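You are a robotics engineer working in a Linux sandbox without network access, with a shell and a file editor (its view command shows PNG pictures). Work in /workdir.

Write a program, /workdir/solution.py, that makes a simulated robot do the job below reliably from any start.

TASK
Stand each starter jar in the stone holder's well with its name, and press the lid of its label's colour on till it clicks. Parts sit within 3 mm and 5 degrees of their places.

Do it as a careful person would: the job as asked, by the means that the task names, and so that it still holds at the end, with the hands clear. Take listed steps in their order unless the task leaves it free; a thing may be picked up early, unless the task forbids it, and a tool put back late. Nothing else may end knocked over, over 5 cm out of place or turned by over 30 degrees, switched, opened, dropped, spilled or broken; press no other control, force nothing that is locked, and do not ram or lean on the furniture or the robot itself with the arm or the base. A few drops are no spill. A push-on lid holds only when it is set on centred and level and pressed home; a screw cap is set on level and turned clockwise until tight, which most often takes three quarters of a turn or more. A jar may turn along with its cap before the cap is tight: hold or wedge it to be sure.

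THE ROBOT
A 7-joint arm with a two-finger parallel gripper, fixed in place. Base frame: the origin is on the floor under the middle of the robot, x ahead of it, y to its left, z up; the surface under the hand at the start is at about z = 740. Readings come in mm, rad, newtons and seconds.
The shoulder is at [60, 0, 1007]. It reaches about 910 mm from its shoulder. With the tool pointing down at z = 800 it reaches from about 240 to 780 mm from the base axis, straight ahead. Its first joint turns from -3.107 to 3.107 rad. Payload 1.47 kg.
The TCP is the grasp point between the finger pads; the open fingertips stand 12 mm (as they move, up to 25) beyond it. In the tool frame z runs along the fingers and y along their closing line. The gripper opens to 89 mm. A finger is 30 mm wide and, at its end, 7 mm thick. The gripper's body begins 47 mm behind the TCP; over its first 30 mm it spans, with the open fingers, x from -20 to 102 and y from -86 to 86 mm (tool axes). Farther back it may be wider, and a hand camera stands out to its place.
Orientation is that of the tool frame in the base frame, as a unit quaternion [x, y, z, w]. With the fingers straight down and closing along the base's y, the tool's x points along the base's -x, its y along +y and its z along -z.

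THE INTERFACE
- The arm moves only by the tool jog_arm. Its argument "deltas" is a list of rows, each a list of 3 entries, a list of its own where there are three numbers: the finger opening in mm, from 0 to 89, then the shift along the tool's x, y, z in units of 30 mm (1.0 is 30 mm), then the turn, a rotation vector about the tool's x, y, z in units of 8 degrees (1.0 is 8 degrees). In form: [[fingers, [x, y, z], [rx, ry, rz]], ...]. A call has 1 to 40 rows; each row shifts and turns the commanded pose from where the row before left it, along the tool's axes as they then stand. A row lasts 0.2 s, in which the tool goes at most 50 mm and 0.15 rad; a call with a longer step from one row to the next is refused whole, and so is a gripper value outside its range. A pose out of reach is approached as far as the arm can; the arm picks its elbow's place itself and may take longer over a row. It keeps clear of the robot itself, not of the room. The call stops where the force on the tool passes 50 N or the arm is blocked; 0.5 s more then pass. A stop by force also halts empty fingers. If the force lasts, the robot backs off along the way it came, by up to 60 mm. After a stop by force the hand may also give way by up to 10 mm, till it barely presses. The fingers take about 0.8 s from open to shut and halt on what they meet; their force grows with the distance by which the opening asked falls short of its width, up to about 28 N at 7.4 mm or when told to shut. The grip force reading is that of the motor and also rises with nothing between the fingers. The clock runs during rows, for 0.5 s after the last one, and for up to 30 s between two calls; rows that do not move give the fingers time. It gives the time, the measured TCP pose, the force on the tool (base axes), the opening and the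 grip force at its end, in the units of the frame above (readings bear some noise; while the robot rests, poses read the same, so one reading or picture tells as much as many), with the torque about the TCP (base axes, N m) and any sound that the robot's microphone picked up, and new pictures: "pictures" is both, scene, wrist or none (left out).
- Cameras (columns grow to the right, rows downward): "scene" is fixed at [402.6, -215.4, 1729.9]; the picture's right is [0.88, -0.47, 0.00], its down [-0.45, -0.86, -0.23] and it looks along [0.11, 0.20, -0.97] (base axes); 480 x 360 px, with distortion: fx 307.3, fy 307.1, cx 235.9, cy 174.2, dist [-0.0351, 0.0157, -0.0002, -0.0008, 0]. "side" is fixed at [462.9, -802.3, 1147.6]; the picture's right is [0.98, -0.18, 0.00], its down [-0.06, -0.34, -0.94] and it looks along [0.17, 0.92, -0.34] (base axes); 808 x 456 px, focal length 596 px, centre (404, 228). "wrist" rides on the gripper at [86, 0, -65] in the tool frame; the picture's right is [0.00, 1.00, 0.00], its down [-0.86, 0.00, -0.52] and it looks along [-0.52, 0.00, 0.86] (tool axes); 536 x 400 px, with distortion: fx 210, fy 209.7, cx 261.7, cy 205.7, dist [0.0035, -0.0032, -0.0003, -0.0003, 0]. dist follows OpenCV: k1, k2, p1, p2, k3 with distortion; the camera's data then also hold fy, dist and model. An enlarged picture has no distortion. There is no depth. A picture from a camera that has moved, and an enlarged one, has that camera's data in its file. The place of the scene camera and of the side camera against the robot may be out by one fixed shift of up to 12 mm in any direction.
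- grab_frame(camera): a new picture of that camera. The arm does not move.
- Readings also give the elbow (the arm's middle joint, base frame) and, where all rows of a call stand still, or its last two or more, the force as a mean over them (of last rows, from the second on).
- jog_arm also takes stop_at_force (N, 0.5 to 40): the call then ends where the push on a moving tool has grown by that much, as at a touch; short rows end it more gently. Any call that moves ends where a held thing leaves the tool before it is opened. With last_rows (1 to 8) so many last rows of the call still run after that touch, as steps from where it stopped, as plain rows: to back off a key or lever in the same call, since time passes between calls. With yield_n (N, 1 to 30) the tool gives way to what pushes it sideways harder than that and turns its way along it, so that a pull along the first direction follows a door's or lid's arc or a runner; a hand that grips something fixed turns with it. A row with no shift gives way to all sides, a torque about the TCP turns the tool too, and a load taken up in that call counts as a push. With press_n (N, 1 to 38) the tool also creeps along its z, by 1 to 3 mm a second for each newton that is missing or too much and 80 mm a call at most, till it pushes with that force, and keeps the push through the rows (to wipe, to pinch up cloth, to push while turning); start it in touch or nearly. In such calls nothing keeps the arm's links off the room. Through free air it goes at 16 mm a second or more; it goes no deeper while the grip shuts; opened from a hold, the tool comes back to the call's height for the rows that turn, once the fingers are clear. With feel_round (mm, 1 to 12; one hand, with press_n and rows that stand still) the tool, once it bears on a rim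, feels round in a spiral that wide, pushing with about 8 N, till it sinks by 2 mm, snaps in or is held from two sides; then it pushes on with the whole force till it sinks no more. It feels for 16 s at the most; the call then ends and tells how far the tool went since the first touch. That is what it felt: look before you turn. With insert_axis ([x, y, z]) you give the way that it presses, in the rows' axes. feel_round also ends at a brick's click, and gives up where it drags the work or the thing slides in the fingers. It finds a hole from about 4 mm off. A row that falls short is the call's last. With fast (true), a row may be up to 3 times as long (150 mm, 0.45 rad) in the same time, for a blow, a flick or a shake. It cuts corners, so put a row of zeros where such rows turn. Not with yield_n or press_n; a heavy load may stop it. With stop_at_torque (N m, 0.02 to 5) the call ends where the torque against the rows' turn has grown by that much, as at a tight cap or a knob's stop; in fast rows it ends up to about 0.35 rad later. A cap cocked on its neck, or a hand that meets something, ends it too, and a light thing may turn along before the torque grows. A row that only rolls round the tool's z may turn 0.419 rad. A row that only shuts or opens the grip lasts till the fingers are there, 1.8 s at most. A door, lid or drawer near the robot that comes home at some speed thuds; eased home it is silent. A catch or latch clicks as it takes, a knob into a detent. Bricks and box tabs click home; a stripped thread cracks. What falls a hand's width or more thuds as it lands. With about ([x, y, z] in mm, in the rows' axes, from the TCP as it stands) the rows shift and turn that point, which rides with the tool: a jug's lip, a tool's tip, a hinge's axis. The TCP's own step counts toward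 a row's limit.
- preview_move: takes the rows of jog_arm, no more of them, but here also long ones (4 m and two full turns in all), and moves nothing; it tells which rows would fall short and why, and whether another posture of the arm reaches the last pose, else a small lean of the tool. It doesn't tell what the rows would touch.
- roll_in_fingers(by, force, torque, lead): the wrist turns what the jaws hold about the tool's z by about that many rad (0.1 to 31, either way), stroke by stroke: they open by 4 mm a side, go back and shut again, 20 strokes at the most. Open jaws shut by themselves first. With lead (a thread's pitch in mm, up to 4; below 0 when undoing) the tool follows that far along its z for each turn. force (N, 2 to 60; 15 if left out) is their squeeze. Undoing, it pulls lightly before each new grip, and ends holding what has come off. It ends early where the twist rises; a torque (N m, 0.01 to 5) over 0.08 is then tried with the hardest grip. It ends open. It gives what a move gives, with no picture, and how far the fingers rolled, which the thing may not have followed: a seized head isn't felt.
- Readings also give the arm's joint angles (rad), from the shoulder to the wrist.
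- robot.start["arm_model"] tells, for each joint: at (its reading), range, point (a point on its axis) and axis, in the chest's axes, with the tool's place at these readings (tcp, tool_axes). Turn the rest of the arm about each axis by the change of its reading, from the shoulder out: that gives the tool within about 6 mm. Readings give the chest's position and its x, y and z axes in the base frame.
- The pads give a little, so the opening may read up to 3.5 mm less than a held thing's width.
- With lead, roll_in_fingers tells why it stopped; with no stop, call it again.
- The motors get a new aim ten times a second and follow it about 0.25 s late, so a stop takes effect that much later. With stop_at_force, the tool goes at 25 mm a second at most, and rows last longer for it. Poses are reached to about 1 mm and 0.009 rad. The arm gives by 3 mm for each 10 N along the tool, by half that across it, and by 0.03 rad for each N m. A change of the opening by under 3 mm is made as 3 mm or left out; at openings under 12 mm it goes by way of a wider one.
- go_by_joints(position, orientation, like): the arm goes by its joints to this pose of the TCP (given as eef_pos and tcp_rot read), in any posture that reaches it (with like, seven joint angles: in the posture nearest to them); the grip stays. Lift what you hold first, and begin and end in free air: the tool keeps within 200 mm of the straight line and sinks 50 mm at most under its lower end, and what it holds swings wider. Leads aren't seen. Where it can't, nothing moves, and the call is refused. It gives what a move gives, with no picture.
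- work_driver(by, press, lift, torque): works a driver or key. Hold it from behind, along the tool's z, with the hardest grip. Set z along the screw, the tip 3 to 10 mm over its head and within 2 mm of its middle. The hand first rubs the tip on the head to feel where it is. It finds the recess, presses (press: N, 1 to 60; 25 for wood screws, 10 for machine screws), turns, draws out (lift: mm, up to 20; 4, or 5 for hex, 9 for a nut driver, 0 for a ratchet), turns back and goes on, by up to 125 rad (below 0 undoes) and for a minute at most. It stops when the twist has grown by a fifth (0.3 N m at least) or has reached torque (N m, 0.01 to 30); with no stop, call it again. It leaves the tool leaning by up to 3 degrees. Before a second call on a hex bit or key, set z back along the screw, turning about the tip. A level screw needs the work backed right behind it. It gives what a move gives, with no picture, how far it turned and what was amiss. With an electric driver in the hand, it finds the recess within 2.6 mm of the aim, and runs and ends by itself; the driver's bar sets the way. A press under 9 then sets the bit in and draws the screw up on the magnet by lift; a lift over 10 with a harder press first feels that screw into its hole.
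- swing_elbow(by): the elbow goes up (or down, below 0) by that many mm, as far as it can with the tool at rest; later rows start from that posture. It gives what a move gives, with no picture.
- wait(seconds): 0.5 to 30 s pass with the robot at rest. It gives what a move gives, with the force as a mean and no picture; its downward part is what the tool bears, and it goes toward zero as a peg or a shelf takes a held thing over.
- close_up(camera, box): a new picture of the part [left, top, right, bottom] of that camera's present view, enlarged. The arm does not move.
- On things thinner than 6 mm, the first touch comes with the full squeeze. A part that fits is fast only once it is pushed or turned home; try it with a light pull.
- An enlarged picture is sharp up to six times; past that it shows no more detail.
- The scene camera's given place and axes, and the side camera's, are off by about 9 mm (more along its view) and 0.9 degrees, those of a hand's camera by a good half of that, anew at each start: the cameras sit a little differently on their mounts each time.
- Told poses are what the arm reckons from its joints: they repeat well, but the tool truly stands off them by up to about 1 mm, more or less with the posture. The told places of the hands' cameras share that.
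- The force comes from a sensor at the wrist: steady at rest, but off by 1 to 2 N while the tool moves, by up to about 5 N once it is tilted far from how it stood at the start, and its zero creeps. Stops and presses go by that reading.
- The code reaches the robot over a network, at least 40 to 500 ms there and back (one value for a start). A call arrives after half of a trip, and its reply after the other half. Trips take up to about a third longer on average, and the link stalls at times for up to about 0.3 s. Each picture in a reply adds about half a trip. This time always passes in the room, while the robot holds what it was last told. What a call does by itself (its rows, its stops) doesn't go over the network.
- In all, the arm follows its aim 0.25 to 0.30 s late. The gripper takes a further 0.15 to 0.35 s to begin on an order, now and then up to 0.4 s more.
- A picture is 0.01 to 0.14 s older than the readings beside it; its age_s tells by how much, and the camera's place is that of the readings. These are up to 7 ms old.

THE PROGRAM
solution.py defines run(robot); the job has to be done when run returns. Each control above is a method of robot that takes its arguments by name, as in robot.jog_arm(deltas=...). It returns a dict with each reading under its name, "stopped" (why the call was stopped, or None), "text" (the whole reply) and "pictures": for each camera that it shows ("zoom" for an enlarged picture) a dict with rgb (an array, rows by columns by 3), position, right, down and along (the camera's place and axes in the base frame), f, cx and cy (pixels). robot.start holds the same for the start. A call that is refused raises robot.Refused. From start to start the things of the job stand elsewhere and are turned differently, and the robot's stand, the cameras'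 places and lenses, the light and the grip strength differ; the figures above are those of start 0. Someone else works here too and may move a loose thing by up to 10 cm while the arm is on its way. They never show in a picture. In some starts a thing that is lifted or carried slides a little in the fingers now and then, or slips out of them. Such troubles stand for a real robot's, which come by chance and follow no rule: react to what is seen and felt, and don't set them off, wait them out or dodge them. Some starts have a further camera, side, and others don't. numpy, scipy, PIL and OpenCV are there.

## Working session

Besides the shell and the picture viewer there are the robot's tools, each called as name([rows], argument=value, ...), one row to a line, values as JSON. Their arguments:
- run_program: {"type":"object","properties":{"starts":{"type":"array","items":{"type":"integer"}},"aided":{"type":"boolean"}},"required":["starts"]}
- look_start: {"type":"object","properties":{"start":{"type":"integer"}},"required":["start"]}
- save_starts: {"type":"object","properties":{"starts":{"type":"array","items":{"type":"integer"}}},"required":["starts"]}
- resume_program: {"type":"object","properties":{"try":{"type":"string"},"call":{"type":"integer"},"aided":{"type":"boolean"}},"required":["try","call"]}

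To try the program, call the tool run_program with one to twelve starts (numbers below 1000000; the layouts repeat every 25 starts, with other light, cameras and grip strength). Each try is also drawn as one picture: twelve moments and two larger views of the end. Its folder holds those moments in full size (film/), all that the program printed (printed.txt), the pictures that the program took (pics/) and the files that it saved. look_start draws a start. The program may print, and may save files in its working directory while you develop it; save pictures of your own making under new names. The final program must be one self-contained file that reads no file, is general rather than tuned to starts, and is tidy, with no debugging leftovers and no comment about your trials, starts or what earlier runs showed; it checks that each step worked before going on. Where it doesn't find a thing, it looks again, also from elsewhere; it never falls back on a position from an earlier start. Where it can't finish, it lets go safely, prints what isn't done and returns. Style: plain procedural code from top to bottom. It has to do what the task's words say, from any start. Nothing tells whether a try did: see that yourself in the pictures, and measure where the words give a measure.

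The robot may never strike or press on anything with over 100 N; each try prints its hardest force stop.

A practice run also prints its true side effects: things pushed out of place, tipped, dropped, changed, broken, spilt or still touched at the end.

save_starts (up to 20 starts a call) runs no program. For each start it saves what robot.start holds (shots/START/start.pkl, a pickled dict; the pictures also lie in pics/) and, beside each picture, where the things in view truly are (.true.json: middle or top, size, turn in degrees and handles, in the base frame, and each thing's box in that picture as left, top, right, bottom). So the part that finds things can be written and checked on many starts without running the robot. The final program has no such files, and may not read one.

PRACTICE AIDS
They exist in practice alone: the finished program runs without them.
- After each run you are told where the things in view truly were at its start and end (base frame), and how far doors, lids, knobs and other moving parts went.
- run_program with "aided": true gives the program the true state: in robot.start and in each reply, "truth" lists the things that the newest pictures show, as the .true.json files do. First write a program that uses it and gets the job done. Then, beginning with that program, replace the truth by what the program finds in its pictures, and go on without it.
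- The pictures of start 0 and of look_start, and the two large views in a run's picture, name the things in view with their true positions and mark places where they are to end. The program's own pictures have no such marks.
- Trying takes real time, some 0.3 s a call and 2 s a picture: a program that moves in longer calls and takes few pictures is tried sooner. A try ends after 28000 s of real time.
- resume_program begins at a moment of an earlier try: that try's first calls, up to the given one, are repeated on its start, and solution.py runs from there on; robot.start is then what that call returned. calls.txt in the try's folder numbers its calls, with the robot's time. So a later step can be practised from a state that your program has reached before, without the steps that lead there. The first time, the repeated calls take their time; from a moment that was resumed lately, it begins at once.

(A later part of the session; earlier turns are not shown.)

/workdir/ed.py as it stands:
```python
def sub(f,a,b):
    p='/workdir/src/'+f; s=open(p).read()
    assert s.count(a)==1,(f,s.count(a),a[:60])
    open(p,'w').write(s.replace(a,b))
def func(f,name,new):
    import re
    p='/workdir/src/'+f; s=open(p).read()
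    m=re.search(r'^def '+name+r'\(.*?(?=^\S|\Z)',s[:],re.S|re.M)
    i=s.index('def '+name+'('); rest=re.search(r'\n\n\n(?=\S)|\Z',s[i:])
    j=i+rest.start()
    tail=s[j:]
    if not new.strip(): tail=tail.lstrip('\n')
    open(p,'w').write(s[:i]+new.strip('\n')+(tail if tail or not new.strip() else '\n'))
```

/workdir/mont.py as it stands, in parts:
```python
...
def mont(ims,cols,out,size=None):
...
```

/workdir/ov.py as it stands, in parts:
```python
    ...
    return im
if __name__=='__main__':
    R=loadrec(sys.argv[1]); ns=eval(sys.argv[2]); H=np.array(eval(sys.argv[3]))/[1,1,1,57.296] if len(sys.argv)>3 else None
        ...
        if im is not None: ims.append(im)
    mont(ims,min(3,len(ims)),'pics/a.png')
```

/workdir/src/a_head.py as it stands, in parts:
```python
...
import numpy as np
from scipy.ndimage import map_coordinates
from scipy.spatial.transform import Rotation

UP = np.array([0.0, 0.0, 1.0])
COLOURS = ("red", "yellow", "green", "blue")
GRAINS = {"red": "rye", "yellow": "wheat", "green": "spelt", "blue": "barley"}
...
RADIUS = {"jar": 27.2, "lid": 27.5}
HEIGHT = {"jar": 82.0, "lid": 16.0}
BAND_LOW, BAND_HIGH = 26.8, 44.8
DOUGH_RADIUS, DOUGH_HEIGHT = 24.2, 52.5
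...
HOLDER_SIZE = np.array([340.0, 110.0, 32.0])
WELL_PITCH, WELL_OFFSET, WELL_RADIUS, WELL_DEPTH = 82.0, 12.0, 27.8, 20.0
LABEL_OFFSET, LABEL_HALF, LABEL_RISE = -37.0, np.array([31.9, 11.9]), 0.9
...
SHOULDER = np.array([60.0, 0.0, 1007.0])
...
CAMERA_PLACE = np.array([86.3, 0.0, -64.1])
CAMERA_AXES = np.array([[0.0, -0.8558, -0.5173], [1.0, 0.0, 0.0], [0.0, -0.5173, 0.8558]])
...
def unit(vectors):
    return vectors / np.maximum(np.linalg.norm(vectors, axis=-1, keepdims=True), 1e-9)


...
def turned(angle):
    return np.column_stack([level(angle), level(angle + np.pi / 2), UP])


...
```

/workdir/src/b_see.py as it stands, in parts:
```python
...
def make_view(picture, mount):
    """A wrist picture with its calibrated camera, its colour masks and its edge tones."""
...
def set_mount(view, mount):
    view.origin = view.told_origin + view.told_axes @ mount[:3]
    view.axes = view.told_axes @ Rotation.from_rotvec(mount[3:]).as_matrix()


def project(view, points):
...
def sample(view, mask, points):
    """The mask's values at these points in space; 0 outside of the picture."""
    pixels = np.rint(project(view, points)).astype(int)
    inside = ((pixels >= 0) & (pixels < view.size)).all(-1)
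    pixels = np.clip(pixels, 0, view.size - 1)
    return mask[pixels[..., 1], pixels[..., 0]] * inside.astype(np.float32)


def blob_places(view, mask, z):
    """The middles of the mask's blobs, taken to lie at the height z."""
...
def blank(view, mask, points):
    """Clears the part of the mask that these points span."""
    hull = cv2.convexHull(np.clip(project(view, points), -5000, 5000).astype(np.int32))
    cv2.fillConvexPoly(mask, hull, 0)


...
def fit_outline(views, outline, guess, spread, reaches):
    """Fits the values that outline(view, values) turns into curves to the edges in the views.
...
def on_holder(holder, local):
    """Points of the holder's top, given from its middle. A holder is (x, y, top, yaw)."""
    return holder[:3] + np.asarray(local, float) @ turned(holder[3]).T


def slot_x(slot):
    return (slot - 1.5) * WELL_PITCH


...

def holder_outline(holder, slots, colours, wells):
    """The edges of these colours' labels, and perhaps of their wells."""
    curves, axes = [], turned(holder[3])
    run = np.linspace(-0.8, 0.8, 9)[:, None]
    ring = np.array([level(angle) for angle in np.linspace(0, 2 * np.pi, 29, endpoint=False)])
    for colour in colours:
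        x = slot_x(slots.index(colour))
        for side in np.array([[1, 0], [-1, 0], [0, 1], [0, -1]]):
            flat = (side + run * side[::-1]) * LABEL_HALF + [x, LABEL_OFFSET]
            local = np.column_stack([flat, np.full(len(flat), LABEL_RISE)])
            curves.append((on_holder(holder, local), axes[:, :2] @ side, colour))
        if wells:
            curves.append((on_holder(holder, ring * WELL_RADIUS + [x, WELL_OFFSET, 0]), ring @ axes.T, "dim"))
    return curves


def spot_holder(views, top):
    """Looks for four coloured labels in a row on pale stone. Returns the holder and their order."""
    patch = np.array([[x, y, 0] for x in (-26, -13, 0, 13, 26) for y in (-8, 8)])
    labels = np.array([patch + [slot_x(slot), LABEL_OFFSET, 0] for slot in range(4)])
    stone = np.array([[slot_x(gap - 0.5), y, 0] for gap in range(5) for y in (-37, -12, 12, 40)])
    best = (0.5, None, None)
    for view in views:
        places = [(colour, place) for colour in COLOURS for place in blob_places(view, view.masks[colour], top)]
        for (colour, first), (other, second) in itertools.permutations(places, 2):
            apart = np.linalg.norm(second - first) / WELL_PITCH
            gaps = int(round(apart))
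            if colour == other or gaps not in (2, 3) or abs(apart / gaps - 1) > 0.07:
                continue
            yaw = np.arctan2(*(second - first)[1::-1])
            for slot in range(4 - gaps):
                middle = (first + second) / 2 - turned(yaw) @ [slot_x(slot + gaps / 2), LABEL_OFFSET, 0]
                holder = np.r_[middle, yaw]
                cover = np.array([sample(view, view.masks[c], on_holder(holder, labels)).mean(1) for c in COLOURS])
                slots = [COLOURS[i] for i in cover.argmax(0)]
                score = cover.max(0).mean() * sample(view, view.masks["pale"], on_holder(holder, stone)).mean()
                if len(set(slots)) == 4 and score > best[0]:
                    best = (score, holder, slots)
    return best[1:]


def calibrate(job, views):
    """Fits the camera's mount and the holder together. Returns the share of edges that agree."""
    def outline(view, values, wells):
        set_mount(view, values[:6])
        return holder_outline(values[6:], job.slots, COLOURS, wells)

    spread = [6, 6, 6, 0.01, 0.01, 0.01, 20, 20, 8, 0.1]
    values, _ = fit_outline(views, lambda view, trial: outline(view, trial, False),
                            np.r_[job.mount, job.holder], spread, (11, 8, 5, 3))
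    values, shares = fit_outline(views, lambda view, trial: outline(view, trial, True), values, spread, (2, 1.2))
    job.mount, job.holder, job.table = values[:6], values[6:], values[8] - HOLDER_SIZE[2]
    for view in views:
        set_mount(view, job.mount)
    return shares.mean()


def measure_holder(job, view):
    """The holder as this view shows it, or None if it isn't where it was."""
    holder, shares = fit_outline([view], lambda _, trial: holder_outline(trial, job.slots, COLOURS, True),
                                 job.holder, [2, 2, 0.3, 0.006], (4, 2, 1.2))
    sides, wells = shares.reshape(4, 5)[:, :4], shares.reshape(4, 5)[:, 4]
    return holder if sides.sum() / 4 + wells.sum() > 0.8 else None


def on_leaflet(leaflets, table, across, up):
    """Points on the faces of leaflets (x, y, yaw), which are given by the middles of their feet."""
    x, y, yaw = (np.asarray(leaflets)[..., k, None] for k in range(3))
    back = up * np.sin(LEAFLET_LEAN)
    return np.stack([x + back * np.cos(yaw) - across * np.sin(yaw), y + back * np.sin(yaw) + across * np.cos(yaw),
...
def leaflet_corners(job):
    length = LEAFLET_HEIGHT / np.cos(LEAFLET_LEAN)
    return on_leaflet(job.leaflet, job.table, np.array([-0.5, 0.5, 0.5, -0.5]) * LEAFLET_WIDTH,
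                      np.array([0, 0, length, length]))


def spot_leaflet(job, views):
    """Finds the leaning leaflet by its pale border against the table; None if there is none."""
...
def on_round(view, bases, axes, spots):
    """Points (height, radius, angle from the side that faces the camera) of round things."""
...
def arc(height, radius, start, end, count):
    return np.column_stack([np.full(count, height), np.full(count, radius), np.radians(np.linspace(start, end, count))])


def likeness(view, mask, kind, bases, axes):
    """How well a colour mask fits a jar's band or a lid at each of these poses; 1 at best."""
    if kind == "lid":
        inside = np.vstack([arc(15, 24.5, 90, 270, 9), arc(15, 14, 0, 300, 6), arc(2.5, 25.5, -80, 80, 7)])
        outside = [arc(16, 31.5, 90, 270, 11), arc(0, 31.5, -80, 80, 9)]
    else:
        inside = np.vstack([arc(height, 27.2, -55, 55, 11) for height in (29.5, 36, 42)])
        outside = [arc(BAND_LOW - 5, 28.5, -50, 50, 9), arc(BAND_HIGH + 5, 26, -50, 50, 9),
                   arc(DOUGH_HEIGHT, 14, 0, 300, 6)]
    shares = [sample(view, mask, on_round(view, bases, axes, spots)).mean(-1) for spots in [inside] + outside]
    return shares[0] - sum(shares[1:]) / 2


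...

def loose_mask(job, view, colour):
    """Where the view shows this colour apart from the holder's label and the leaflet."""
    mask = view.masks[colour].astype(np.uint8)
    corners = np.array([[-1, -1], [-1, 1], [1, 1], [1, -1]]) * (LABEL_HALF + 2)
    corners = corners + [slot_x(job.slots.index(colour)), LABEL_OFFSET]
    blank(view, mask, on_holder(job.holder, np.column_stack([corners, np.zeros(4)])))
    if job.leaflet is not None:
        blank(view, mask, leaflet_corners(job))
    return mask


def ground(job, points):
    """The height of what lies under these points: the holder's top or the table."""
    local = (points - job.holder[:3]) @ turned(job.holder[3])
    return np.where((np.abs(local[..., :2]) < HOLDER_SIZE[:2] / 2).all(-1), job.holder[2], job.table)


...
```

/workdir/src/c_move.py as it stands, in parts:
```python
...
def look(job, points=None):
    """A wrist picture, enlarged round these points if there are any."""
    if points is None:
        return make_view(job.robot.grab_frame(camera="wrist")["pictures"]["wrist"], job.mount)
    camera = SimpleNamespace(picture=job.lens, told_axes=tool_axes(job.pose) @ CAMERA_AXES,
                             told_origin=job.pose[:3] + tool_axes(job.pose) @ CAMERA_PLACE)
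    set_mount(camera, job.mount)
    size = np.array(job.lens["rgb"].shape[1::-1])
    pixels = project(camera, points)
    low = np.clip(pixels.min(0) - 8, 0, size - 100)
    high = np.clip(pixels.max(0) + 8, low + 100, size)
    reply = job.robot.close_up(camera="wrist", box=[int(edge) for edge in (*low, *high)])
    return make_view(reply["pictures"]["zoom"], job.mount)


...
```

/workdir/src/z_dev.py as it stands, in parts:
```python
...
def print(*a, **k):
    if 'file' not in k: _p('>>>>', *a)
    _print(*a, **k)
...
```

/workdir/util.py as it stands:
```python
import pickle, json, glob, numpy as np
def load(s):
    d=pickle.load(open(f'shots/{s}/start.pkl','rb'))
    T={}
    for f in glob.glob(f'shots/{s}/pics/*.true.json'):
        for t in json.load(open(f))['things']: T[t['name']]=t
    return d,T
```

```bash
cd /workdir && cat > rp.py <<'EOF'
import glob,json,cv2,numpy as np,os
def picmap(run):
    ns=[int(l.split()[0]) for l in open(run+'/calls.txt') if l.split() and l.split()[0].isdigit() and l.split()[-1] in('close_up','grab_frame')]
    fs=sorted(f for f in glob.glob(run+'/pics/*.png') if not os.path.basename(f).startswith('000'))
    fs.sort(key=lambda f:int(os.path.basename(f).split('_')[0]))
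    return dict(zip(ns,fs))
def loadpic(f):
    d=json.load(open(f[:-3]+'json')); d['rgb']=cv2.imread(f)[...,::-1].copy(); return d
if __name__=='__main__':
    import sys
    from mont import mont
    ims=[]
    for a in sys.argv[1:]:
        r,ns=a.split(':'); r=glob.glob('runs/'+r.replace('_','_start'))[0]; m=picmap(r)
        for n in ns.split(','):
            im=cv2.imread(m[int(n)]); s=min(530/im.shape[1],400/im.shape[0]); im=cv2.resize(im,None,fx=s,fy=s,interpolation=cv2.INTER_AREA)
            cv2.putText(im,a.split(':')[0]+' #'+n,(5,18),0,.55,(0,255,255),2); ims.append(im)
    mont(ims,min(3,len(ims)),'pics/a.png')
EOF
python3 rp.py 009_4:141 009_7:112,113 009_8:94,95 009_5:126; cat runs/009_start8/pics/108_zoom.json; ls runs/009_start8/pics/108*
```

```text
{"position": [547.4, -62.7, 939.2], "right": [-0.1304, -0.9914, 0.0056], "down": [-0.8478, 0.1144, 0.5178], "along": [-0.5139, 0.0627, -0.8555], "f": 474.4, "cx": 293.1, "cy": 227.5, "age_s": 0.045}runs/009_start8/pics/108_zoom.json
runs/009_start8/pics/108_zoom.png
```

View /workdir/pics/a.png

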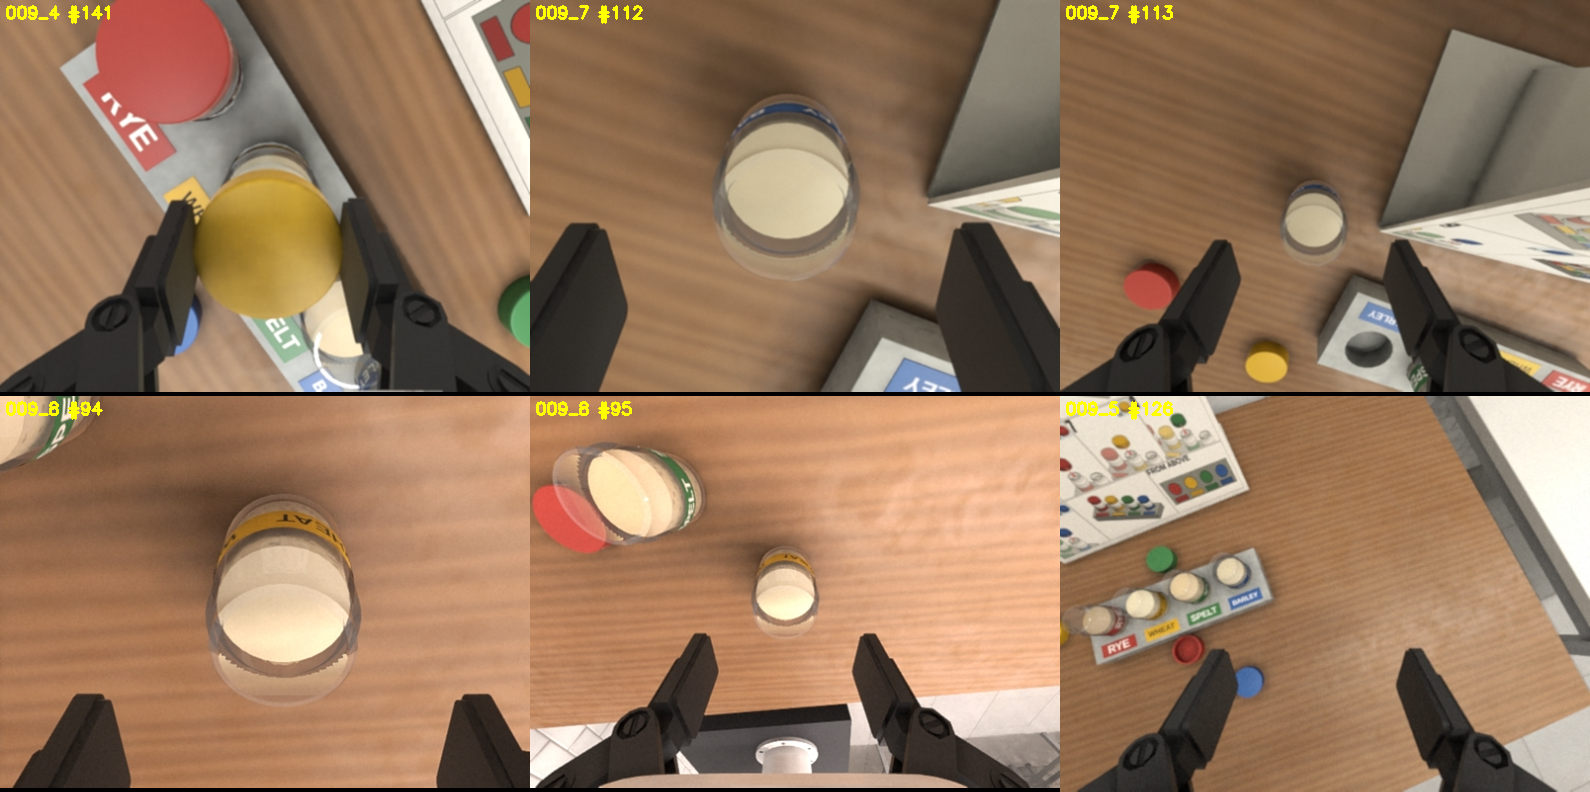

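```bash
cd /workdir && cat > t_col.py <<'EOF'
import sys,re,glob
exec(open('src/a_head.py').read()+open('src/b_see.py').read())
from util import load
from rp import picmap,loadpic
np.set_printoptions(precision=2,suppress=True,linewidth=200)
def px(v,P):
    u=np.rint(project(v,P)).astype(int); ok=((u>=0)&(u<v.size)).all(-1)
    return v.picture['rgb'][u[ok,1],u[ok,0]].astype(float)
def hsv(c):
    h=cv2.cvtColor((np.float32(c)/255).reshape(1,1,3),cv2.COLOR_RGB2HSV).ravel(); return f"{h[0]:3.0f}/{h[1]:.2f}/{h[2]:.2f}"
for run in sys.argv[1:]:
    s=int(run.split('start')[1]); T=load(s%25)[1]
    L=[l for l in open(run+'/dev.txt') if 'calibrate' in l and l.startswith('   ')][-1]
    a=[np.array(x.split(),float) for x in re.findall(r'\[(.*?)\]',L)]
    mount=a[0]/[1,1,1,1e3,1e3,1e3]; H=a[1]/[1,1,1,57.3]
    m=picmap(run); views=[make_view(loadpic(m[n]),mount) for n in sorted(m)[:5]]
    stone=on_holder(H,np.array([[slot_x(g-.5),y,0] for g in range(5) for y in (-37,-12,12,40)]))
    st=[np.median(px(v,stone),0) for v in views[:3] if len(px(v,stone))>10]
    g=np.mean(st,0); g=g.mean()/g
    print(s,'stone',np.array(st).astype(int).tolist(),'gain',g)
    v=views[1]
    wood=np.array([[x,y,740] for x in range(400,700,40) for y in range(-400,400,40)])
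    o='   wood '+hsv(np.median(px(v,wood),0)*g)
    for i,c in enumerate(COLOURS):
        lab=on_holder(H,np.array([[slot_x(i)+x,-37+y,1] for x in(-29,-20,0,20,29) for y in(-9.5,9.5)]))
        o+=' L'+hsv(np.median(px(v,lab),0)*g)
    print(o)
    o='  ';o2='  ';o3='  '
    for c in COLOURS:
        b=np.array(T[c+' lid']['centre'])-[0,0,9]
        o+=' lid'+hsv(np.median(np.vstack([px(v,on_round(v,b,UP,arc(16,14,0,300,6))) for v in views[:3]]),0)*g)
        b=np.array(T[GRAINS[c]+' starter jar']['centre'])-[0,0,42]
        o2+=' dou'+hsv(np.median(np.vstack([px(v,on_round(v,b,UP,arc(52,12,0,300,6))) for v in views[:3]]),0)*g)
        ok=[v for v in views if len(px(v,on_round(v,b,UP,arc(36,27.2,-55,55,11))))==11]
        v=max(ok,key=lambda v:np.linalg.norm((v.origin-b)[:2])/(v.origin-b)[2])
        o3+=' bnd'+hsv(np.median(px(v,on_round(v,b,UP,np.vstack([arc(h,27.2,-55,55,11) for h in(31,36,41)]))),0)*g)
    print(o);print(o2);print(o3)
EOF
python3 t_col.py runs/008_start0 runs/009_start{2,4,5,7,8}; grep -n -A22 "left the tool" runs/009_start5/dev.txt | grep -v "^[0-9]*.#" | cut -c1-120; grep -B4 "left the tool" runs/009_start5/dev.txt | cut -c1-150
```

```text
0 stone [[167, 166, 163], [192, 190, 187], [186, 186, 182]] gain [0.99 1.   1.01]
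   wood  27/0.39/0.60 L  3/0.49/0.63 L 43/0.60/0.90 L127/0.28/0.54 L218/0.49/0.68
   lid  3/0.58/0.71 lid 44/0.74/0.85 lid129/0.38/0.57 lid218/0.57/0.80
   dou 33/0.28/0.74 dou 41/0.16/0.97 dou 35/0.24/0.83 dou 37/0.17/0.77
   bnd  8/0.51/0.45 bnd 39/0.74/0.48 bnd 72/0.17/0.41 bnd226/0.33/0.38
2 stone [[153, 151, 153], [168, 168, 169], [160, 161, 161]] gain [1. 1. 1.]
   wood  28/0.41/0.51 L  3/0.57/0.58 L 44/0.62/0.79 L129/0.33/0.46 L218/0.44/0.64
   lid  4/0.65/0.63 lid 43/0.76/0.81 lid130/0.45/0.51 lid218/0.56/0.70
   dou 35/0.29/0.69 dou 41/0.17/0.88 dou 34/0.25/0.79 dou 41/0.15/0.72
   bnd 10/0.51/0.39 bnd 38/0.74/0.39 bnd123/0.38/0.32 bnd221/0.47/0.43
4 stone [[179, 181, 176], [175, 177, 172], [172, 175, 169]] gain [1.   0.99 1.02]
   wood  25/0.39/0.54 L  4/0.42/0.63 L 41/0.55/0.84 L126/0.23/0.52 L220/0.43/0.64
   lid349/0.09/0.21 lid 44/0.77/0.84 lid129/0.43/0.52 lid218/0.61/0.67
   dou 33/0.29/0.75 dou 42/0.16/0.94 dou 36/0.26/0.80 dou 39/0.17/0.74
   bnd  7/0.45/0.45 bnd 39/0.72/0.40 bnd 97/0.17/0.43 bnd233/0.28/0.39
5 stone [[176, 171, 161], [186, 182, 171], [196, 191, 182]] gain [0.97 0.99 1.05]
   wood  27/0.39/0.56 L  6/0.48/0.63 L 43/0.53/0.86 L124/0.22/0.54 L219/0.48/0.67
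   lid  3/0.64/0.65 lid 44/0.76/0.89 lid127/0.43/0.54 lid  2/0.04/0.18
   dou 34/0.24/0.75 dou 41/0.16/0.92 dou 36/0.24/0.83 dou 39/0.16/0.80
   bnd  8/0.51/0.39 bnd 38/0.69/0.45 bnd 92/0.16/0.38 bnd222/0.27/0.43
7 stone [[180, 179, 167], [173, 171, 160], [197, 194, 182]] gain [0.97 0.98 1.05]
   wood  28/0.38/0.53 L  4/0.42/0.67 L 43/0.54/0.81 L125/0.23/0.49 L219/0.43/0.57
   lid  4/0.65/0.65 lid 44/0.75/0.86 lid127/0.43/0.54 lid 14/0.13/0.18
   dou 32/0.25/0.79 dou 42/0.14/0.96 dou 35/0.24/0.79 dou 40/0.15/0.75
   bnd 14/0.38/0.42 bnd 37/0.76/0.47 bnd 79/0.13/0.25 bnd234/0.19/0.40
8 stone [[207, 193, 180], [253, 241, 228], [255, 249, 232]] gain [0.95 1.   1.06]
   wood  25/0.42/0.74 L  4/0.49/0.84 L 57/0.51/0.95 L120/0.24/0.70 L219/0.45/0.88
   lid  4/0.61/0.89 lid 51/0.71/0.95 lid126/0.41/0.69 lid218/0.58/0.89
   dou 37/0.21/0.91 dou 27/0.14/0.59 dou 31/0.24/0.93 dou 86/0.10/0.99
   bnd  8/0.45/0.58 bnd 11/0.09/0.16 bnd 25/0.06/0.23 bnd234/0.24/0.59
130->>>> Trying again: the part slipped out of the fingers.
136-   spot_upright red lid 1.00 [593.7  69.  737.5]
137-   spot_upright yellow lid 1.00 [724.4 316.7 737.5]
138-   spot_upright green lid 1.00 [792.6  69.3 737.5]
139-   spot_upright blue lid 1.00 [493.1 -23.7 737.5]
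140-   choose_grasp red lid [592.3  69.  765.7  -2.6  20. ] (78.0, True)
142-   spot_upright red lid 1.00 [591.5  67.2 737.5]
143-   #156 meas red lid True [100  22] base[592.6  66.8 737.6] hand[-28.2   1.   81.6] tilt[-0. -0.] d52.5 err[-1.4 -1.
146-   #159 meas red lid True [100  19] base[592.6  67.  737.8] hand[-7.8 -0.8 26.3] tilt[0. 0.] d52.5 err[-1.4 -1.  -2.
149-   #162 meas red lid True [83 88] base[589.5  66.5 747.2] hand[-11.6  -0.1  27.7] tilt[-6.  -0.2] d52.5 err[-5.3 -0.
151-   #164 meas red lid True [100  84] base[694.3 173.6 851.5] hand[-7.3 -0.  26.1] tilt[3.1 3.7] d52.5 err[-0.3 -1.9 -
   #120 meas red lid True [100  94] base[555.6  82.3 737.9] hand[-0.  -0.4 24.1] tilt[0. 0.] d52.5 err[-0.4 -1.7 -2.1] ttilt0
#121 t226.2 jog2  p[555.7, 82.7, 762.2] F[0.14, -0.36, -0.37] w54.5 q[-0.   0.4  0.2  2.1 -0.2  0.6 -0.4]  
#122 t227.4 jog1  p[555.5, 82.1, 774.1] F[-0.1, -0.4, -0.6] w54.5 q[-0.1  0.4  0.2  2.1 -0.1  0.6 -0.4]  
   #123 meas red lid True [ 98 100] base[555.5  81.4 749.5] hand[-0.3 -0.1 24.2] tilt[1.2 0.3] d52.5 err[-1.4 -1.5 -2.5] ttilt1
#124 t232.1 jog22  p[564.4, 124.1, 864.4] F[0.1, -0.5, -0.6] w31.4 q[-0.   0.3  0.3  2.  -0.1  0.9 -0.6] stopped in row 15: the held thing left the to
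```

```bash
cd /workdir && python3 rp.py 009_5:156,159,162,164 009_5:120,123; sed -n 141,165p runs/009_start5/dev.txt | cut -c1-130
```

```text
#155 t270.8 jog13  p[591.8, 68.9, 824.0] F[-0.5, -0.1, 0.2] w77.9 q[-0.1  0.3  0.2  2.3 -0.4  0.3  0.5]  
   spot_upright red lid 1.00 [591.5  67.2 737.5]
   #156 meas red lid True [100  22] base[592.6  66.8 737.6] hand[-28.2   1.   81.6] tilt[-0. -0.] d52.5 err[-1.4 -1.2 -2.4] ttilt1
#157 t272.9 jog2  p[591.1, 66.8, 790.5] F[-0.4, -0.2, 0.3] w77.9 q[-0.   0.4  0.1  2.3 -0.5  0.2  0.6]  
#158 t275.4 jog7 {'stop_at_force': 5} p[591.1, 66.9, 764.9] F[-0.3, -0.2, 0.1] w77.9 q[ 0.   0.4  0.1  2.3 -0.6  0.1  0.7]  
   #159 meas red lid True [100  19] base[592.6  67.  737.8] hand[-7.8 -0.8 26.3] tilt[0. 0.] d52.5 err[-1.4 -1.  -2.2] ttilt180
#160 t278.6 jog2  p[591.0, 66.9, 765.2] F[-0.27, -0.16, 0.14] w54.5 q[ 0.   0.4  0.1  2.3 -0.6  0.1  0.7]  
#161 t279.9 jog1  p[590.6, 66.9, 777.3] F[-0.4, 0.0, -0.1] w54.5 q[-0.   0.4  0.1  2.3 -0.5  0.1  0.6]  
   #162 meas red lid True [83 88] base[589.5  66.5 747.2] hand[-11.6  -0.1  27.7] tilt[-6.  -0.2] d52.5 err[-5.3 -0.5 -4.9] ttilt1
#163 t286.6 jog25  p[694.9, 174.9, 878.6] F[-0.1, -0.2, -0.7] w54.5 q[-0.2  0.7  0.5  1.5 -0.2  0.8 -0.6]  
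   #164 meas red lid True [100  84] base[694.3 173.6 851.5] hand[-7.3 -0.  26.1] tilt[3.1 3.7] d52.5 err[-0.3 -1.9 -2.6] ttilt174
   #164 meas rye jar True [45 67 72] base[692.1 171.8 749.5] hand[-34.8  -0.4 124.4] tilt[0. 0.] d50.6 err[-0.9 -1.2 -2.5] ttilt0
#165 t288.9 jog1  p[691.7, 171.8, 862.6] F[-0.2, -0.3, -0.9] w54.5 q[-0.2  0.6  0.5  1.6 -0.1  0.7 -0.7]  
   #166 meas red lid True [100 100] base[692.3 172.9 835.1] hand[-7.3 -0.  26.3] tilt[1.1 0.9] d52.5 err[-0.5 -1.  -2.9] ttilt179
#167 t290.8 jog1  p[690.5, 170.2, 863.4] F[-0.1, -0.2, -0.6] w54.5 q[-0.3  0.6  0.6  1.7 -0.1  0.7 -0.7]  
   #168 meas red lid True [100 100] base[691.9 170.8 836.1] hand[-7.2 -0.1 26.2] tilt[0.1 0.1] d52.5 err[-0.1 -1.2 -1.9] ttilt179
#169 t292.7 jog1  p[691.5, 170.8, 862.1] F[-0.1, 0.1, -0.4] w54.5 q[-0.3  0.6  0.6  1.7 -0.1  0.7 -0.7]  
   #170 meas red lid True [100 100] base[692.4 172.4 834.9] hand[-7.3 -0.  26.2] tilt[ 0.5 -0.4] d52.5 err[-0.5 -1.6 -2.1] ttilt18
#171 t294.6 jog1  p[691.2, 171.3, 863.1] F[-0.2, 0.1, -0.6] w54.5 q[-0.3  0.6  0.6  1.7 -0.1  0.7 -0.7]  
   #172 meas red lid True [100 100] base[692.  171.9 836. ] hand[-7.3 -0.  26.2] tilt[0.4 0.5] d52.5 err[ 0. -1. -2.] ttilt179
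   line_up [ 0.1 -0.1 -0. ]
#173 t297.2 jog7 {'stop_at_force': 5} p[691.4, 171.5, 859.3] F[-0.4, -0.2, 0.0] w54.5 q[-0.3  0.6  0.6  1.7 -0.1  0.7 -0.7] stoppe
#174 t298.4 jog1  p[690.6, 169.1, 876.0] F[-0.4, -0.2, -0.4] w54.5 q[-0.3  0.6  0.6  1.7 -0.1  0.7 -0.7]  
   #175 meas red lid True [100  94] base[691.9 170.3 848.9] hand[-7.5 -0.  26.4] tilt[ 0.1 -0.2] d52.5 err[-0.1 -1.7 -2.1] ttilt17
   #175 meas rye jar True [43 89 61] base[692.5 172.3 749.5] hand[-40.4  -0.6 120.2] tilt[0. 0.] d50.6 err[-0.5 -0.7 -2.5] ttilt0
```

View /workdir/pics/a.png

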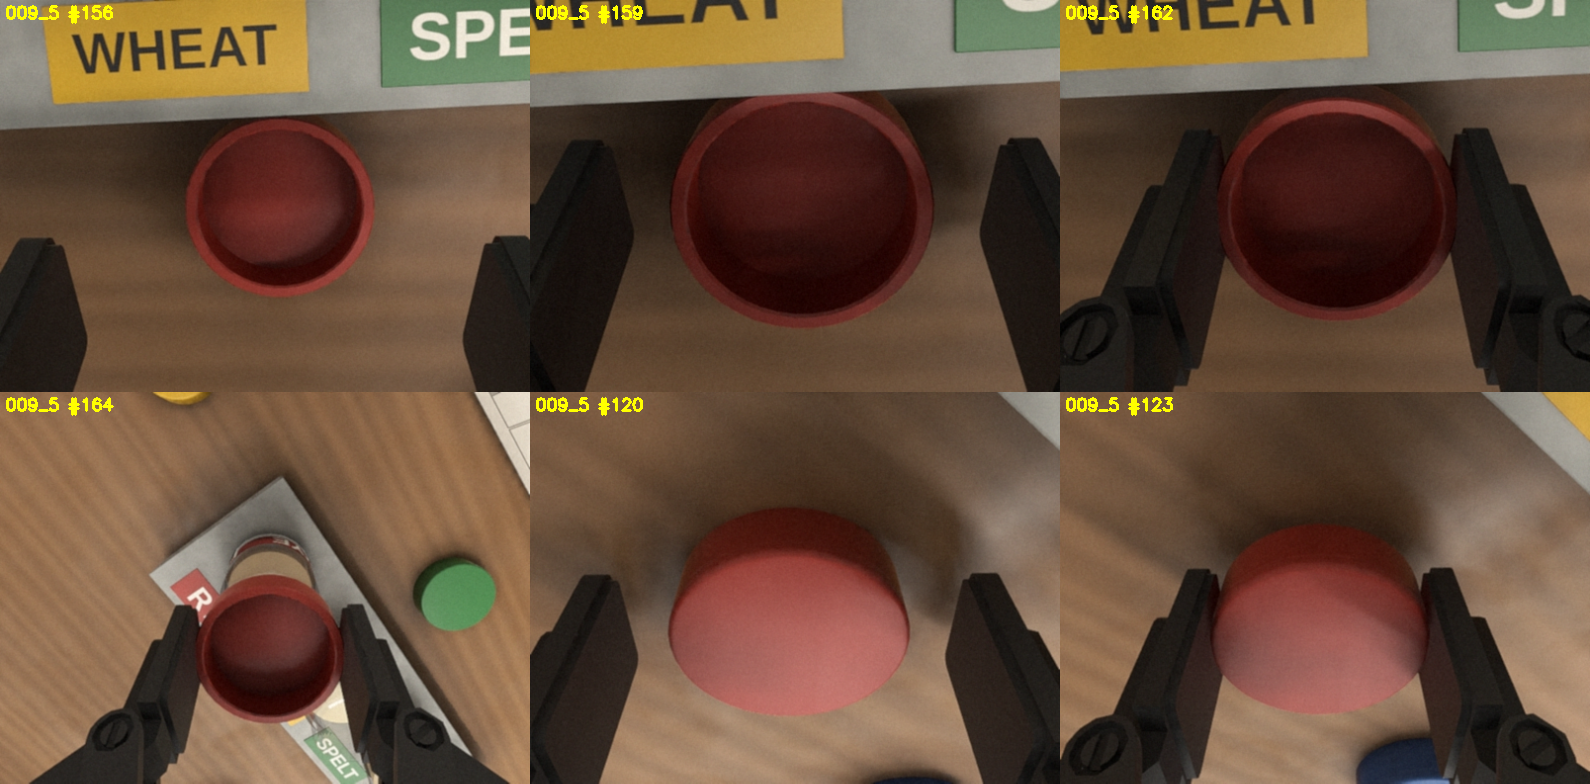

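```bash
cd /workdir && cp -r src src_v1 && cat > e2.py <<'EOF'
from ed import *
sub('a_head.py','from scipy.ndimage import map_coordinates\n','from scipy.ndimage import map_coordinates\nfrom scipy.optimize import least_squares\n')
func('b_see.py','make_view','''
def make_view(job, picture):
    """A wrist picture with its calibrated camera, its colour masks and its edge tones."""
    view = SimpleNamespace(picture=picture, size=np.array(picture["rgb"].shape[1::-1]))
    view.told_origin = np.array(picture["position"], float)
    view.told_axes = np.column_stack([picture["right"], picture["down"], picture["along"]])
    view.tool = view.told_axes @ CAMERA_AXES.T
    view.tcp = view.told_origin - view.tool @ CAMERA_PLACE
    set_mount(view, job.mount)
    set_colours(view, job.gains)
    return view


def set_colours(view, gains):
    image = cv2.GaussianBlur((view.picture["rgb"] * gains).astype(np.float32), (0, 0), 0.7)
    hue, strength, value = cv2.split(cv2.cvtColor(image / 255, cv2.COLOR_RGB2HSV))
    strength = strength * (strength * value > 0.05)
    view.masks = {
        "red": ((hue < 14) | (hue > 335)) & (strength > 0.33),
        "yellow": (hue < 66) & ((hue > 38) & (strength > 0.4) | (hue > 33) & (strength > 0.6)),
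        "green": (hue > 75) & (hue < 175) & (strength > 0.15),
        "blue": (hue > 195) & (hue < 255) & (strength > 0.2),
        "pale": (value > 0.35) & (strength < 0.24),
        "wood": (hue > 14) & (hue < 36) & (strength > 0.27),
    }
    r, g, b = cv2.split(image)
    view.tones = {"red": r + b - 2 * g, "yellow": 1.5 * g - b - 0.5 * r, "green": 2 * g - r - b, "blue": b - r,
                  "bright": (r + g + b) / 2, "dim": -(r + g + b) / 3, "white": image.min(-1)}
''')
sub('b_see.py','''    """The mask's values at these points in space; 0 outside of the picture."""''','''    """The values of a mask or tone at these points in space; 0 outside of the picture."""''')
func('b_see.py','spot_holder','''
def label_middles(holder):
    return on_holder(holder, [[slot_x(slot), LABEL_OFFSET, LABEL_RISE] for slot in range(4)])


def bare_stone(holder):
    return on_holder(holder, [[slot_x(gap - 0.5), y, 0] for gap in range(5) for y in (-37, -12, 12, 40)])


def spot_holder(views, top):
    """Looks for four coloured labels in a row on pale stone. Returns the holder and their order."""
    patch = np.array([[x, y, 0] for x in (-26, -13, 0, 13, 26) for y in (-8, 8)])
    labels = np.array([patch + [slot_x(slot), LABEL_OFFSET, 0] for slot in range(4)])
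    best = (0.5, None, None)
    for view in views:
        places = [(colour, place) for colour in COLOURS for place in blob_places(view, view.masks[colour], top)]
        for (colour, first), (other, second) in itertools.permutations(places, 2):
            apart = np.linalg.norm(second - first) / WELL_PITCH
            gaps = int(round(apart))
            if colour == other or gaps not in (2, 3) or abs(apart / gaps - 1) > 0.07:
                continue
            yaw = np.arctan2(*(second - first)[1::-1])
            for slot in range(4 - gaps):
                middle = (first + second) / 2 - turned(yaw) @ [slot_x(slot + gaps / 2), LABEL_OFFSET, 0]
                holder = np.r_[middle, yaw]
                cover = np.array([sample(view, view.masks[c], on_holder(holder, labels)).mean(1) for c in COLOURS])
                slots = [COLOURS[i] for i in cover.argmax(0)]
                score = cover.max(0).mean() * sample(view, view.masks["pale"], bare_stone(holder)).mean()
                if len(set(slots)) == 4 and cover.max(0).min() > 0.2 and score > best[0]:
                    best = (score, holder, slots)
    return best[1:]


def balance_colours(job, views):
    """Takes the camera's colour cast out, so that the holder's stone looks grey."""
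    greys = np.array([np.concatenate([sample(view, view.picture["rgb"][..., channel], bare_stone(job.holder))
                                      for view in views]) for channel in range(3)]).T
    greys = greys[(greys.min(1) > 70) & (greys.max(1) < 250)]
    if len(greys) > 8:
        job.gains = np.median(greys.mean(1, keepdims=True) / greys, axis=0)
    for view in views:
        set_colours(view, job.gains)
''')
func('b_see.py','calibrate','''
def calibrate(job, views):
    """Fits the camera's mount and the holder together. Returns the share of edges that agree."""
    guess, spread = np.r_[job.mount, job.holder], np.array([6, 6, 6, 0.01, 0.01, 0.01, 20, 20, 8, 0.1])
    sightings = [(view, *spot_holder([view], job.holder[2])) for view in views]
    sightings = [(view, project(view, label_middles(holder))) for view, holder, slots in sightings
                 if slots == job.slots and np.linalg.norm(holder[:2] - job.holder[:2]) < 60]

    def label_misses(steps):
        values, misses = guess + steps * spread, [steps]
        for view, pixels in sightings:
            set_mount(view, values[:6])
            scale = view.picture["f"] / np.linalg.norm(job.holder[:3] - view.origin)
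            misses.append((project(view, label_middles(values[6:])) - pixels).ravel() / (2 * scale))
        return np.concatenate(misses)

    def outline(view, values, wells):
        set_mount(view, values[:6])
        return holder_outline(values[6:], job.slots, wells)

    values = guess + spread * least_squares(label_misses, np.zeros(10), loss="soft_l1").x
    values, _ = fit_outline(views, lambda view, trial: outline(view, trial, False), values, spread, (6, 4.5, 3))
    values, shares = fit_outline(views, lambda view, trial: outline(view, trial, True), values, spread, (2, 1.2))
    job.mount, job.holder, job.table = values[:6], values[6:], values[8] - HOLDER_SIZE[2]
    for view in views:
        set_mount(view, job.mount)
    return shares.mean()
''')
sub('b_see.py','''def holder_outline(holder, slots, colours, wells):
    """The edges of these colours' labels, and perhaps of their wells."""''','''def holder_outline(holder, slots, wells):
    """The edges of the labels, and perhaps those of the wells."""''')
sub('b_see.py','''    for colour in colours:
        x = slot_x(slots.index(colour))
''','''    for slot, colour in enumerate(slots):
        x = slot_x(slot)
''')
sub('b_see.py','holder_outline(trial, job.slots, COLOURS, True)','holder_outline(trial, job.slots, True)')
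EOF
python3 e2.py && cat > t_cal.py <<'EOF'
import sys,re,glob,time
exec(open('src/a_head.py').read()+open('src/b_see.py').read())
from util import load
from rp import picmap,loadpic
np.set_printoptions(precision=1,suppress=True,linewidth=200)
def setup(run,quiet=False):
    s=int(run.split('start')[1]); T=load(s%25)[1]
    job=SimpleNamespace(mount=np.zeros(6),gains=np.ones(3),table=740.)
    m=picmap(run); ns=sorted(m); views=[make_view(job,loadpic(m[n])) for n in ns[:5]]
    t=time.time()
    job.holder,job.slots=spot_holder(views,772.)
    balance_colours(job,views); q=calibrate(job,views)
    e=lambda:(job.holder-np.r_[T['jar holder']['centre'],0]-[0,0,16,0])[:3]
    o=f"{s} g{np.round(job.gains*100)} q{q:.2f} {job.mount*[1,1,1,1e3,1e3,1e3]} {e()}"
    job.leaflet=spot_leaflet(job,views)
    # the calibration looks: zooms whose tool heading is turned
    more=[]
    for n in ns[5:]:
        p=loadpic(m[n])
        if 'dist' not in p and (not more and abs(p['along'][2]+.8558)<.02 and p['position'][2]>985 and abs(p['right'][0])>.7 or more):
            more.append(make_view(job,p))
            if len(more)==3: break
    q=calibrate(job,views+more)
    if not quiet: print(o,f"| {len(more)} q{q:.2f} {job.mount*[1,1,1,1e3,1e3,1e3]} {e()} {time.time()-t:.1f}s")
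    return s,T,job,views,more
if __name__=='__main__':
    for run in sys.argv[1:]: setup(run)
EOF
python3 t_cal.py runs/008_start0 runs/009_start{1,2,4,5,7,8}
```

```text
0 g[ 99. 100. 101.] q0.79 [-1.8 -3.  -9.7  0.3 -1.4 -1.5] [-0.7  1.3 -1.7] | 3 q0.78 [-0.5 -2.3 -9.6  0.5 -2.1 -0. ] [-1.4  0.  -1.1] 2.1s
1 g[100.  98. 102.] q0.66 [ 8.2 -1.9 -5.2 -8.5  7.  -1.6] [-0.1 -4.9 -1.1] | 3 q0.63 [ 6.1 -0.8 -5.7 -7.9  6.7 -5.1] [-1.1 -1.9  0. ] 2.1s
2 g[100. 100. 100.] q0.71 [-8.6  5.2  9.9 -4.  -3.1 -2.8] [-0.3  1.7 -1.2] | 3 q0.77 [-7.9  4.8  9.6 -5.2 -3.3 -1.7] [-0.4  0.9 -0.9] 1.8s
4 g[100.  99. 102.] q0.66 [ 0.8  5.1 -8.9 -4.7  8.9 10.8] [ 1.5  0.2 -1.5] | 3 q0.75 [ 0.8  5.3 -9.1 -7.2  9.2 11.1] [ 0.  -0.1 -0.4] 2.2s
5 g[ 97.  99. 105.] q0.72 [ 0.6 -2.8 -1.5  1.1 -2.4  4.5] [ 0.7 -0.5 -2.7] | 3 q0.76 [ 1.3 -2.4 -1.6 -1.1 -2.1  6. ] [-0.7 -1.7 -1.7] 2.2s
7 g[ 97.  98. 105.] q0.63 [ 3.1  1.6  7.5  8.5 -6.5  3.9] [ 0.6 -1.2 -2.1] | 3 q0.75 [ 3.1  1.6  7.4  6.3 -7.1  3. ] [-0.5 -0.8 -1.3] 2.3s
8 g[ 94. 100. 107.] q0.73 [ 1.   3.2 -0.9 -1.9  5.7 -0.8] [ 1.2 -0.8 -1. ] | 3 q0.81 [ 0.7  3.1 -0.6 -4.2  5.7 -1.1] [ 0.1 -0.5 -0.9] 2.4s
```

```bash
cd /workdir && cat > e3.py <<'EOF'
from ed import *
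func('b_see.py','likeness','''
def share(view, mask, bases, axes, *arcs):
    return sample(view, mask, on_round(view, bases, axes, np.vstack(arcs))).mean(-1)


def face_toward(view, bases, axes):
    """Poses of a lid of the same outline, turned so that the camera looks at its top."""
    away = ((view.origin - bases) * axes).sum(-1, keepdims=True) < HEIGHT["lid"] / 2
    return bases + away * HEIGHT["lid"] * axes, np.where(away, -axes, axes)


def lid_likeness(view, mask, bases, axes):
    """How well a colour mask fits a lid at each of these poses; 1 at best."""
    bases, axes = face_toward(view, bases, axes)
    inside = share(view, mask, bases, axes, arc(15, 24.5, 90, 270, 9), arc(15, 14, 0, 300, 6), arc(2.5, 25.5, -80, 80, 7))
    return inside - share(view, mask, bases, axes, arc(17, 31, 80, 280, 11), arc(-1, 31, -80, 80, 9))


def band_share(view, mask, bases, axes):
    return share(view, mask, bases, axes, *(arc(height, RADIUS["jar"], -55, 55, 11) for height in (29.5, 36, 42)))


def dough_likeness(view, bases, axes):
    """How much the view shows a pale disc where the dough's top would be; 1 at best."""
    inner, outer = (sample(view, view.tones["white"], on_round(view, bases, axes, arc(DOUGH_HEIGHT, radius, 0, 340, 18)))
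                    for radius in (19, 28.5))
    return (np.clip((inner - outer) / (0.3 * inner + 1), -1, 1) * (outer > 0)).mean(-1)


def jar_likeness(view, mask, bases, axes):
    """How well a jar fits at each of these poses: by its dough from above, by its band from the side."""
    steep = np.maximum((unit(view.origin - bases - DOUGH_HEIGHT * axes) * axes).sum(-1), 0) ** 2
    beside = [arc(BAND_LOW - 4, 28.5, -50, 50, 7), arc(BAND_HIGH + 4, 26.5, -50, 50, 7), arc(36, 33, -90, 90, 2)]
    side = band_share(view, mask, bases, axes) - sum(share(view, mask, bases, axes, spots) for spots in beside) / 2
    full, empty = (share(view, view.tones["white"], bases, axes, arc(low, 26, -35, 35, 4), arc(low + 8, 26, -35, 35, 4))
                   for low in (10, 64))
    side += 0.3 * np.clip((full - empty) / (0.3 * full + 1), -1, 1) * (steep < 0.3)
    return steep * dough_likeness(view, bases, axes) + (1 - steep) * side


LIKENESS = {"jar": jar_likeness, "lid": lid_likeness}
''')
func('b_see.py','spot_upright','''
def square_round(job, place, half, step):
    """Places on the ground in a square round this one."""
    steps = np.arange(-half, half + 0.1, step)
    bases = place + np.stack(np.meshgrid(steps, steps, 0), -1).reshape(-1, 3)
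    bases[:, 2] = ground(job, bases)
    return bases


def best_views(scores, count):
    """The mean score in the best few of the views; in others a thing may be hidden."""
    return np.sort(scores, axis=0)[-count:].mean(0)


def peak(bases, scores):
    return scores.max(), bases[scores >= scores.max() - 0.03].mean(0)


def band_colour(job, views, base):
    """The colour of the band of a jar that stands at base, and its lead over the next colour."""
    ends = base + np.array([BAND_LOW * UP, BAND_HIGH * UP])
    widths = np.array([np.linalg.norm(np.subtract(*project(view, ends))) * share(view, view.tones["white"] > -1, base, UP, arc(36, 27, 0, 0, 1))
                       for view in views])
    weights = np.minimum(widths, 10) ** 2
    shares = weights @ [[band_share(view, view.loose[colour], base, UP) for colour in COLOURS] for view in views]
    second, first = np.sort(shares)[-2:] / max(weights.sum(), 1)
    return COLOURS[shares.argmax()], first - second


def spot_jars(job, views):
    """Finds upright jars by their dough and tells them apart by their bands. Returns their bases by colour."""
    bases = square_round(job, np.array([600.0, 0.0, 0.0]), 660, 6)
    bases = bases[(bases[:, 0] > 230) & (np.linalg.norm(bases - SHOULDER, axis=1) < 1000)]
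    scores = best_views([dough_likeness(view, bases, UP) for view in views if "dist" in view.picture], 2)
    found = {}
    for _ in range(10):
        place = bases[scores.argmax()]
        scores[np.linalg.norm(bases - place, axis=1) < 45] = -1
        near = square_round(job, place, 8, 1)
        score, base = peak(near, best_views([dough_likeness(view, near, UP) for view in views], 3))
        colour, lead = band_colour(job, views, base)
        DBG.append((score, lead, colour, base))
        if score > 0.4 and lead > 0.06 and score + lead > found.get(colour, (0,))[0]:
            found[colour] = (score + lead, base)
    return {colour: base for colour, (_, base) in found.items()}


def spot_lid(job, views, colour):
    """Looks for the lid lying flat anywhere in the views. Returns its likeness and its base."""
    best = (0.0, None)
    for view in views:
        for place in blob_places(view, view.loose[colour], job.table + 11)[:5]:
            if np.linalg.norm(place - SHOULDER) < 1000:
                bases = square_round(job, place, 18, 1.5)
                bases = square_round(job, peak(bases, lid_likeness(view, view.loose[colour], bases, UP))[1], 5, 1)
                scores = best_views([lid_likeness(each, each.loose[colour], bases, UP) for each in views], 2)
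                best = max(best, peak(bases, scores), key=lambda option: option[0])
    return best
''')
func('b_see.py','loose_mask','''
def mark_loose(job, view):
    """Notes where the view shows each colour apart from the holder's label and the leaflet."""
    view.loose = {}
    for slot, colour in enumerate(job.slots):
        view.loose[colour] = mask = view.masks[colour].astype(np.uint8)
        corners = np.array([[-1, -1], [-1, 1], [1, 1], [1, -1]]) * (LABEL_HALF + 2) + [slot_x(slot), LABEL_OFFSET]
        blank(view, mask, on_holder(job.holder, np.column_stack([corners, np.zeros(4)])))
        if job.leaflet is not None:
            blank(view, mask, leaflet_corners(job))
''')
EOF
python3 e3.py && cat > t_jar.py <<'EOF'
exec(open('t_cal.py').read().split("if __name__")[0])
DBG=[]
for run in sys.argv[1:]:
    s,T,job,views,more=setup(run,True); views+=more
    for v in views: mark_loose(job,v)
    DBG.clear(); t=time.time()
    J=spot_jars(job,views); t1=time.time()-t
    def who(b):
        for c in COLOURS:
            d=np.linalg.norm(b[:2]-T[GRAINS[c]+' starter jar']['centre'][:2])
            if d<20: return f'={c[0]}{d:.0f}'
        return ''
    print(s,' '.join(f"{sc:.2f}/{l:.2f}{c[0]}{who(b)}" for sc,l,c,b in DBG[:7]),f'{t1:.1f}s')
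    o='    '; t=time.time()
    for c in COLOURS:
        sc,b=spot_lid(job,views,c); o+=f" {c[0]}{sc:.2f}/{np.linalg.norm(b[:2]-T[c+' lid']['centre'][:2]):.0f}"
    print(o,f'{time.time()-t:.1f}s')
EOF
python3 t_jar.py runs/008_start0 runs/009_start{1,2,4,5,7,8}
```

```text
0 1.00/0.69b=b1 0.67/0.55y=y1 0.95/0.45r=r2 0.63/0.43g=g3 0.56/0.00r 0.41/0.59g 0.40/0.00r 0.8s
     r1.00/2 y1.00/1 g1.00/0 b1.00/1 0.4s
1 0.67/0.57r=r2 1.00/0.49y=y3 1.00/0.33b=b2 1.00/0.34g=g3 0.54/0.00r 0.54/0.00r 0.51/0.00r 0.8s
     r1.00/2 y1.00/2 g0.93/3 b1.00/1 0.4s
2 0.67/0.74y=y1 1.00/0.67g=g1 0.79/0.64r=r4 0.66/0.62b=b3 0.38/0.00r 0.34/0.00r 0.61/0.00r 0.8s
     r1.00/1 y1.00/2 g1.00/0 b1.00/1 0.4s
4 1.00/0.60y=y1 1.00/0.33b=b2 0.78/0.54r=r3 0.64/0.37g=g3 0.60/0.00r 0.40/0.00r 0.47/0.00r 0.8s
     r1.00/1 y0.98/1 g1.00/1 b1.00/1 0.4s
5 0.67/0.55y=y2 0.99/0.42g=g2 0.99/0.54r=r2 0.70/0.29b=b7 0.52/0.00r 0.55/0.00r 0.57/0.00r 0.8s
     r1.00/1 y1.00/2 g1.00/1 b1.00/2 0.5s
7 0.83/0.42r=r1 0.67/0.63y=y2 1.00/0.35g=g3 0.66/0.29b=b3 0.52/0.00r 0.58/0.00r 0.52/0.00r 0.8s
     r1.00/1 y1.00/0 g0.95/2 b1.00/0 0.4s
8 1.00/0.58y=y1 0.98/0.64r=r0 0.99/0.40g=g1 0.67/0.36b=b4 0.50/0.00r 0.50/0.00r 0.49/0.00r 0.8s
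     r1.00/1 y1.00/1 g1.00/3 b1.00/2 0.5s
```

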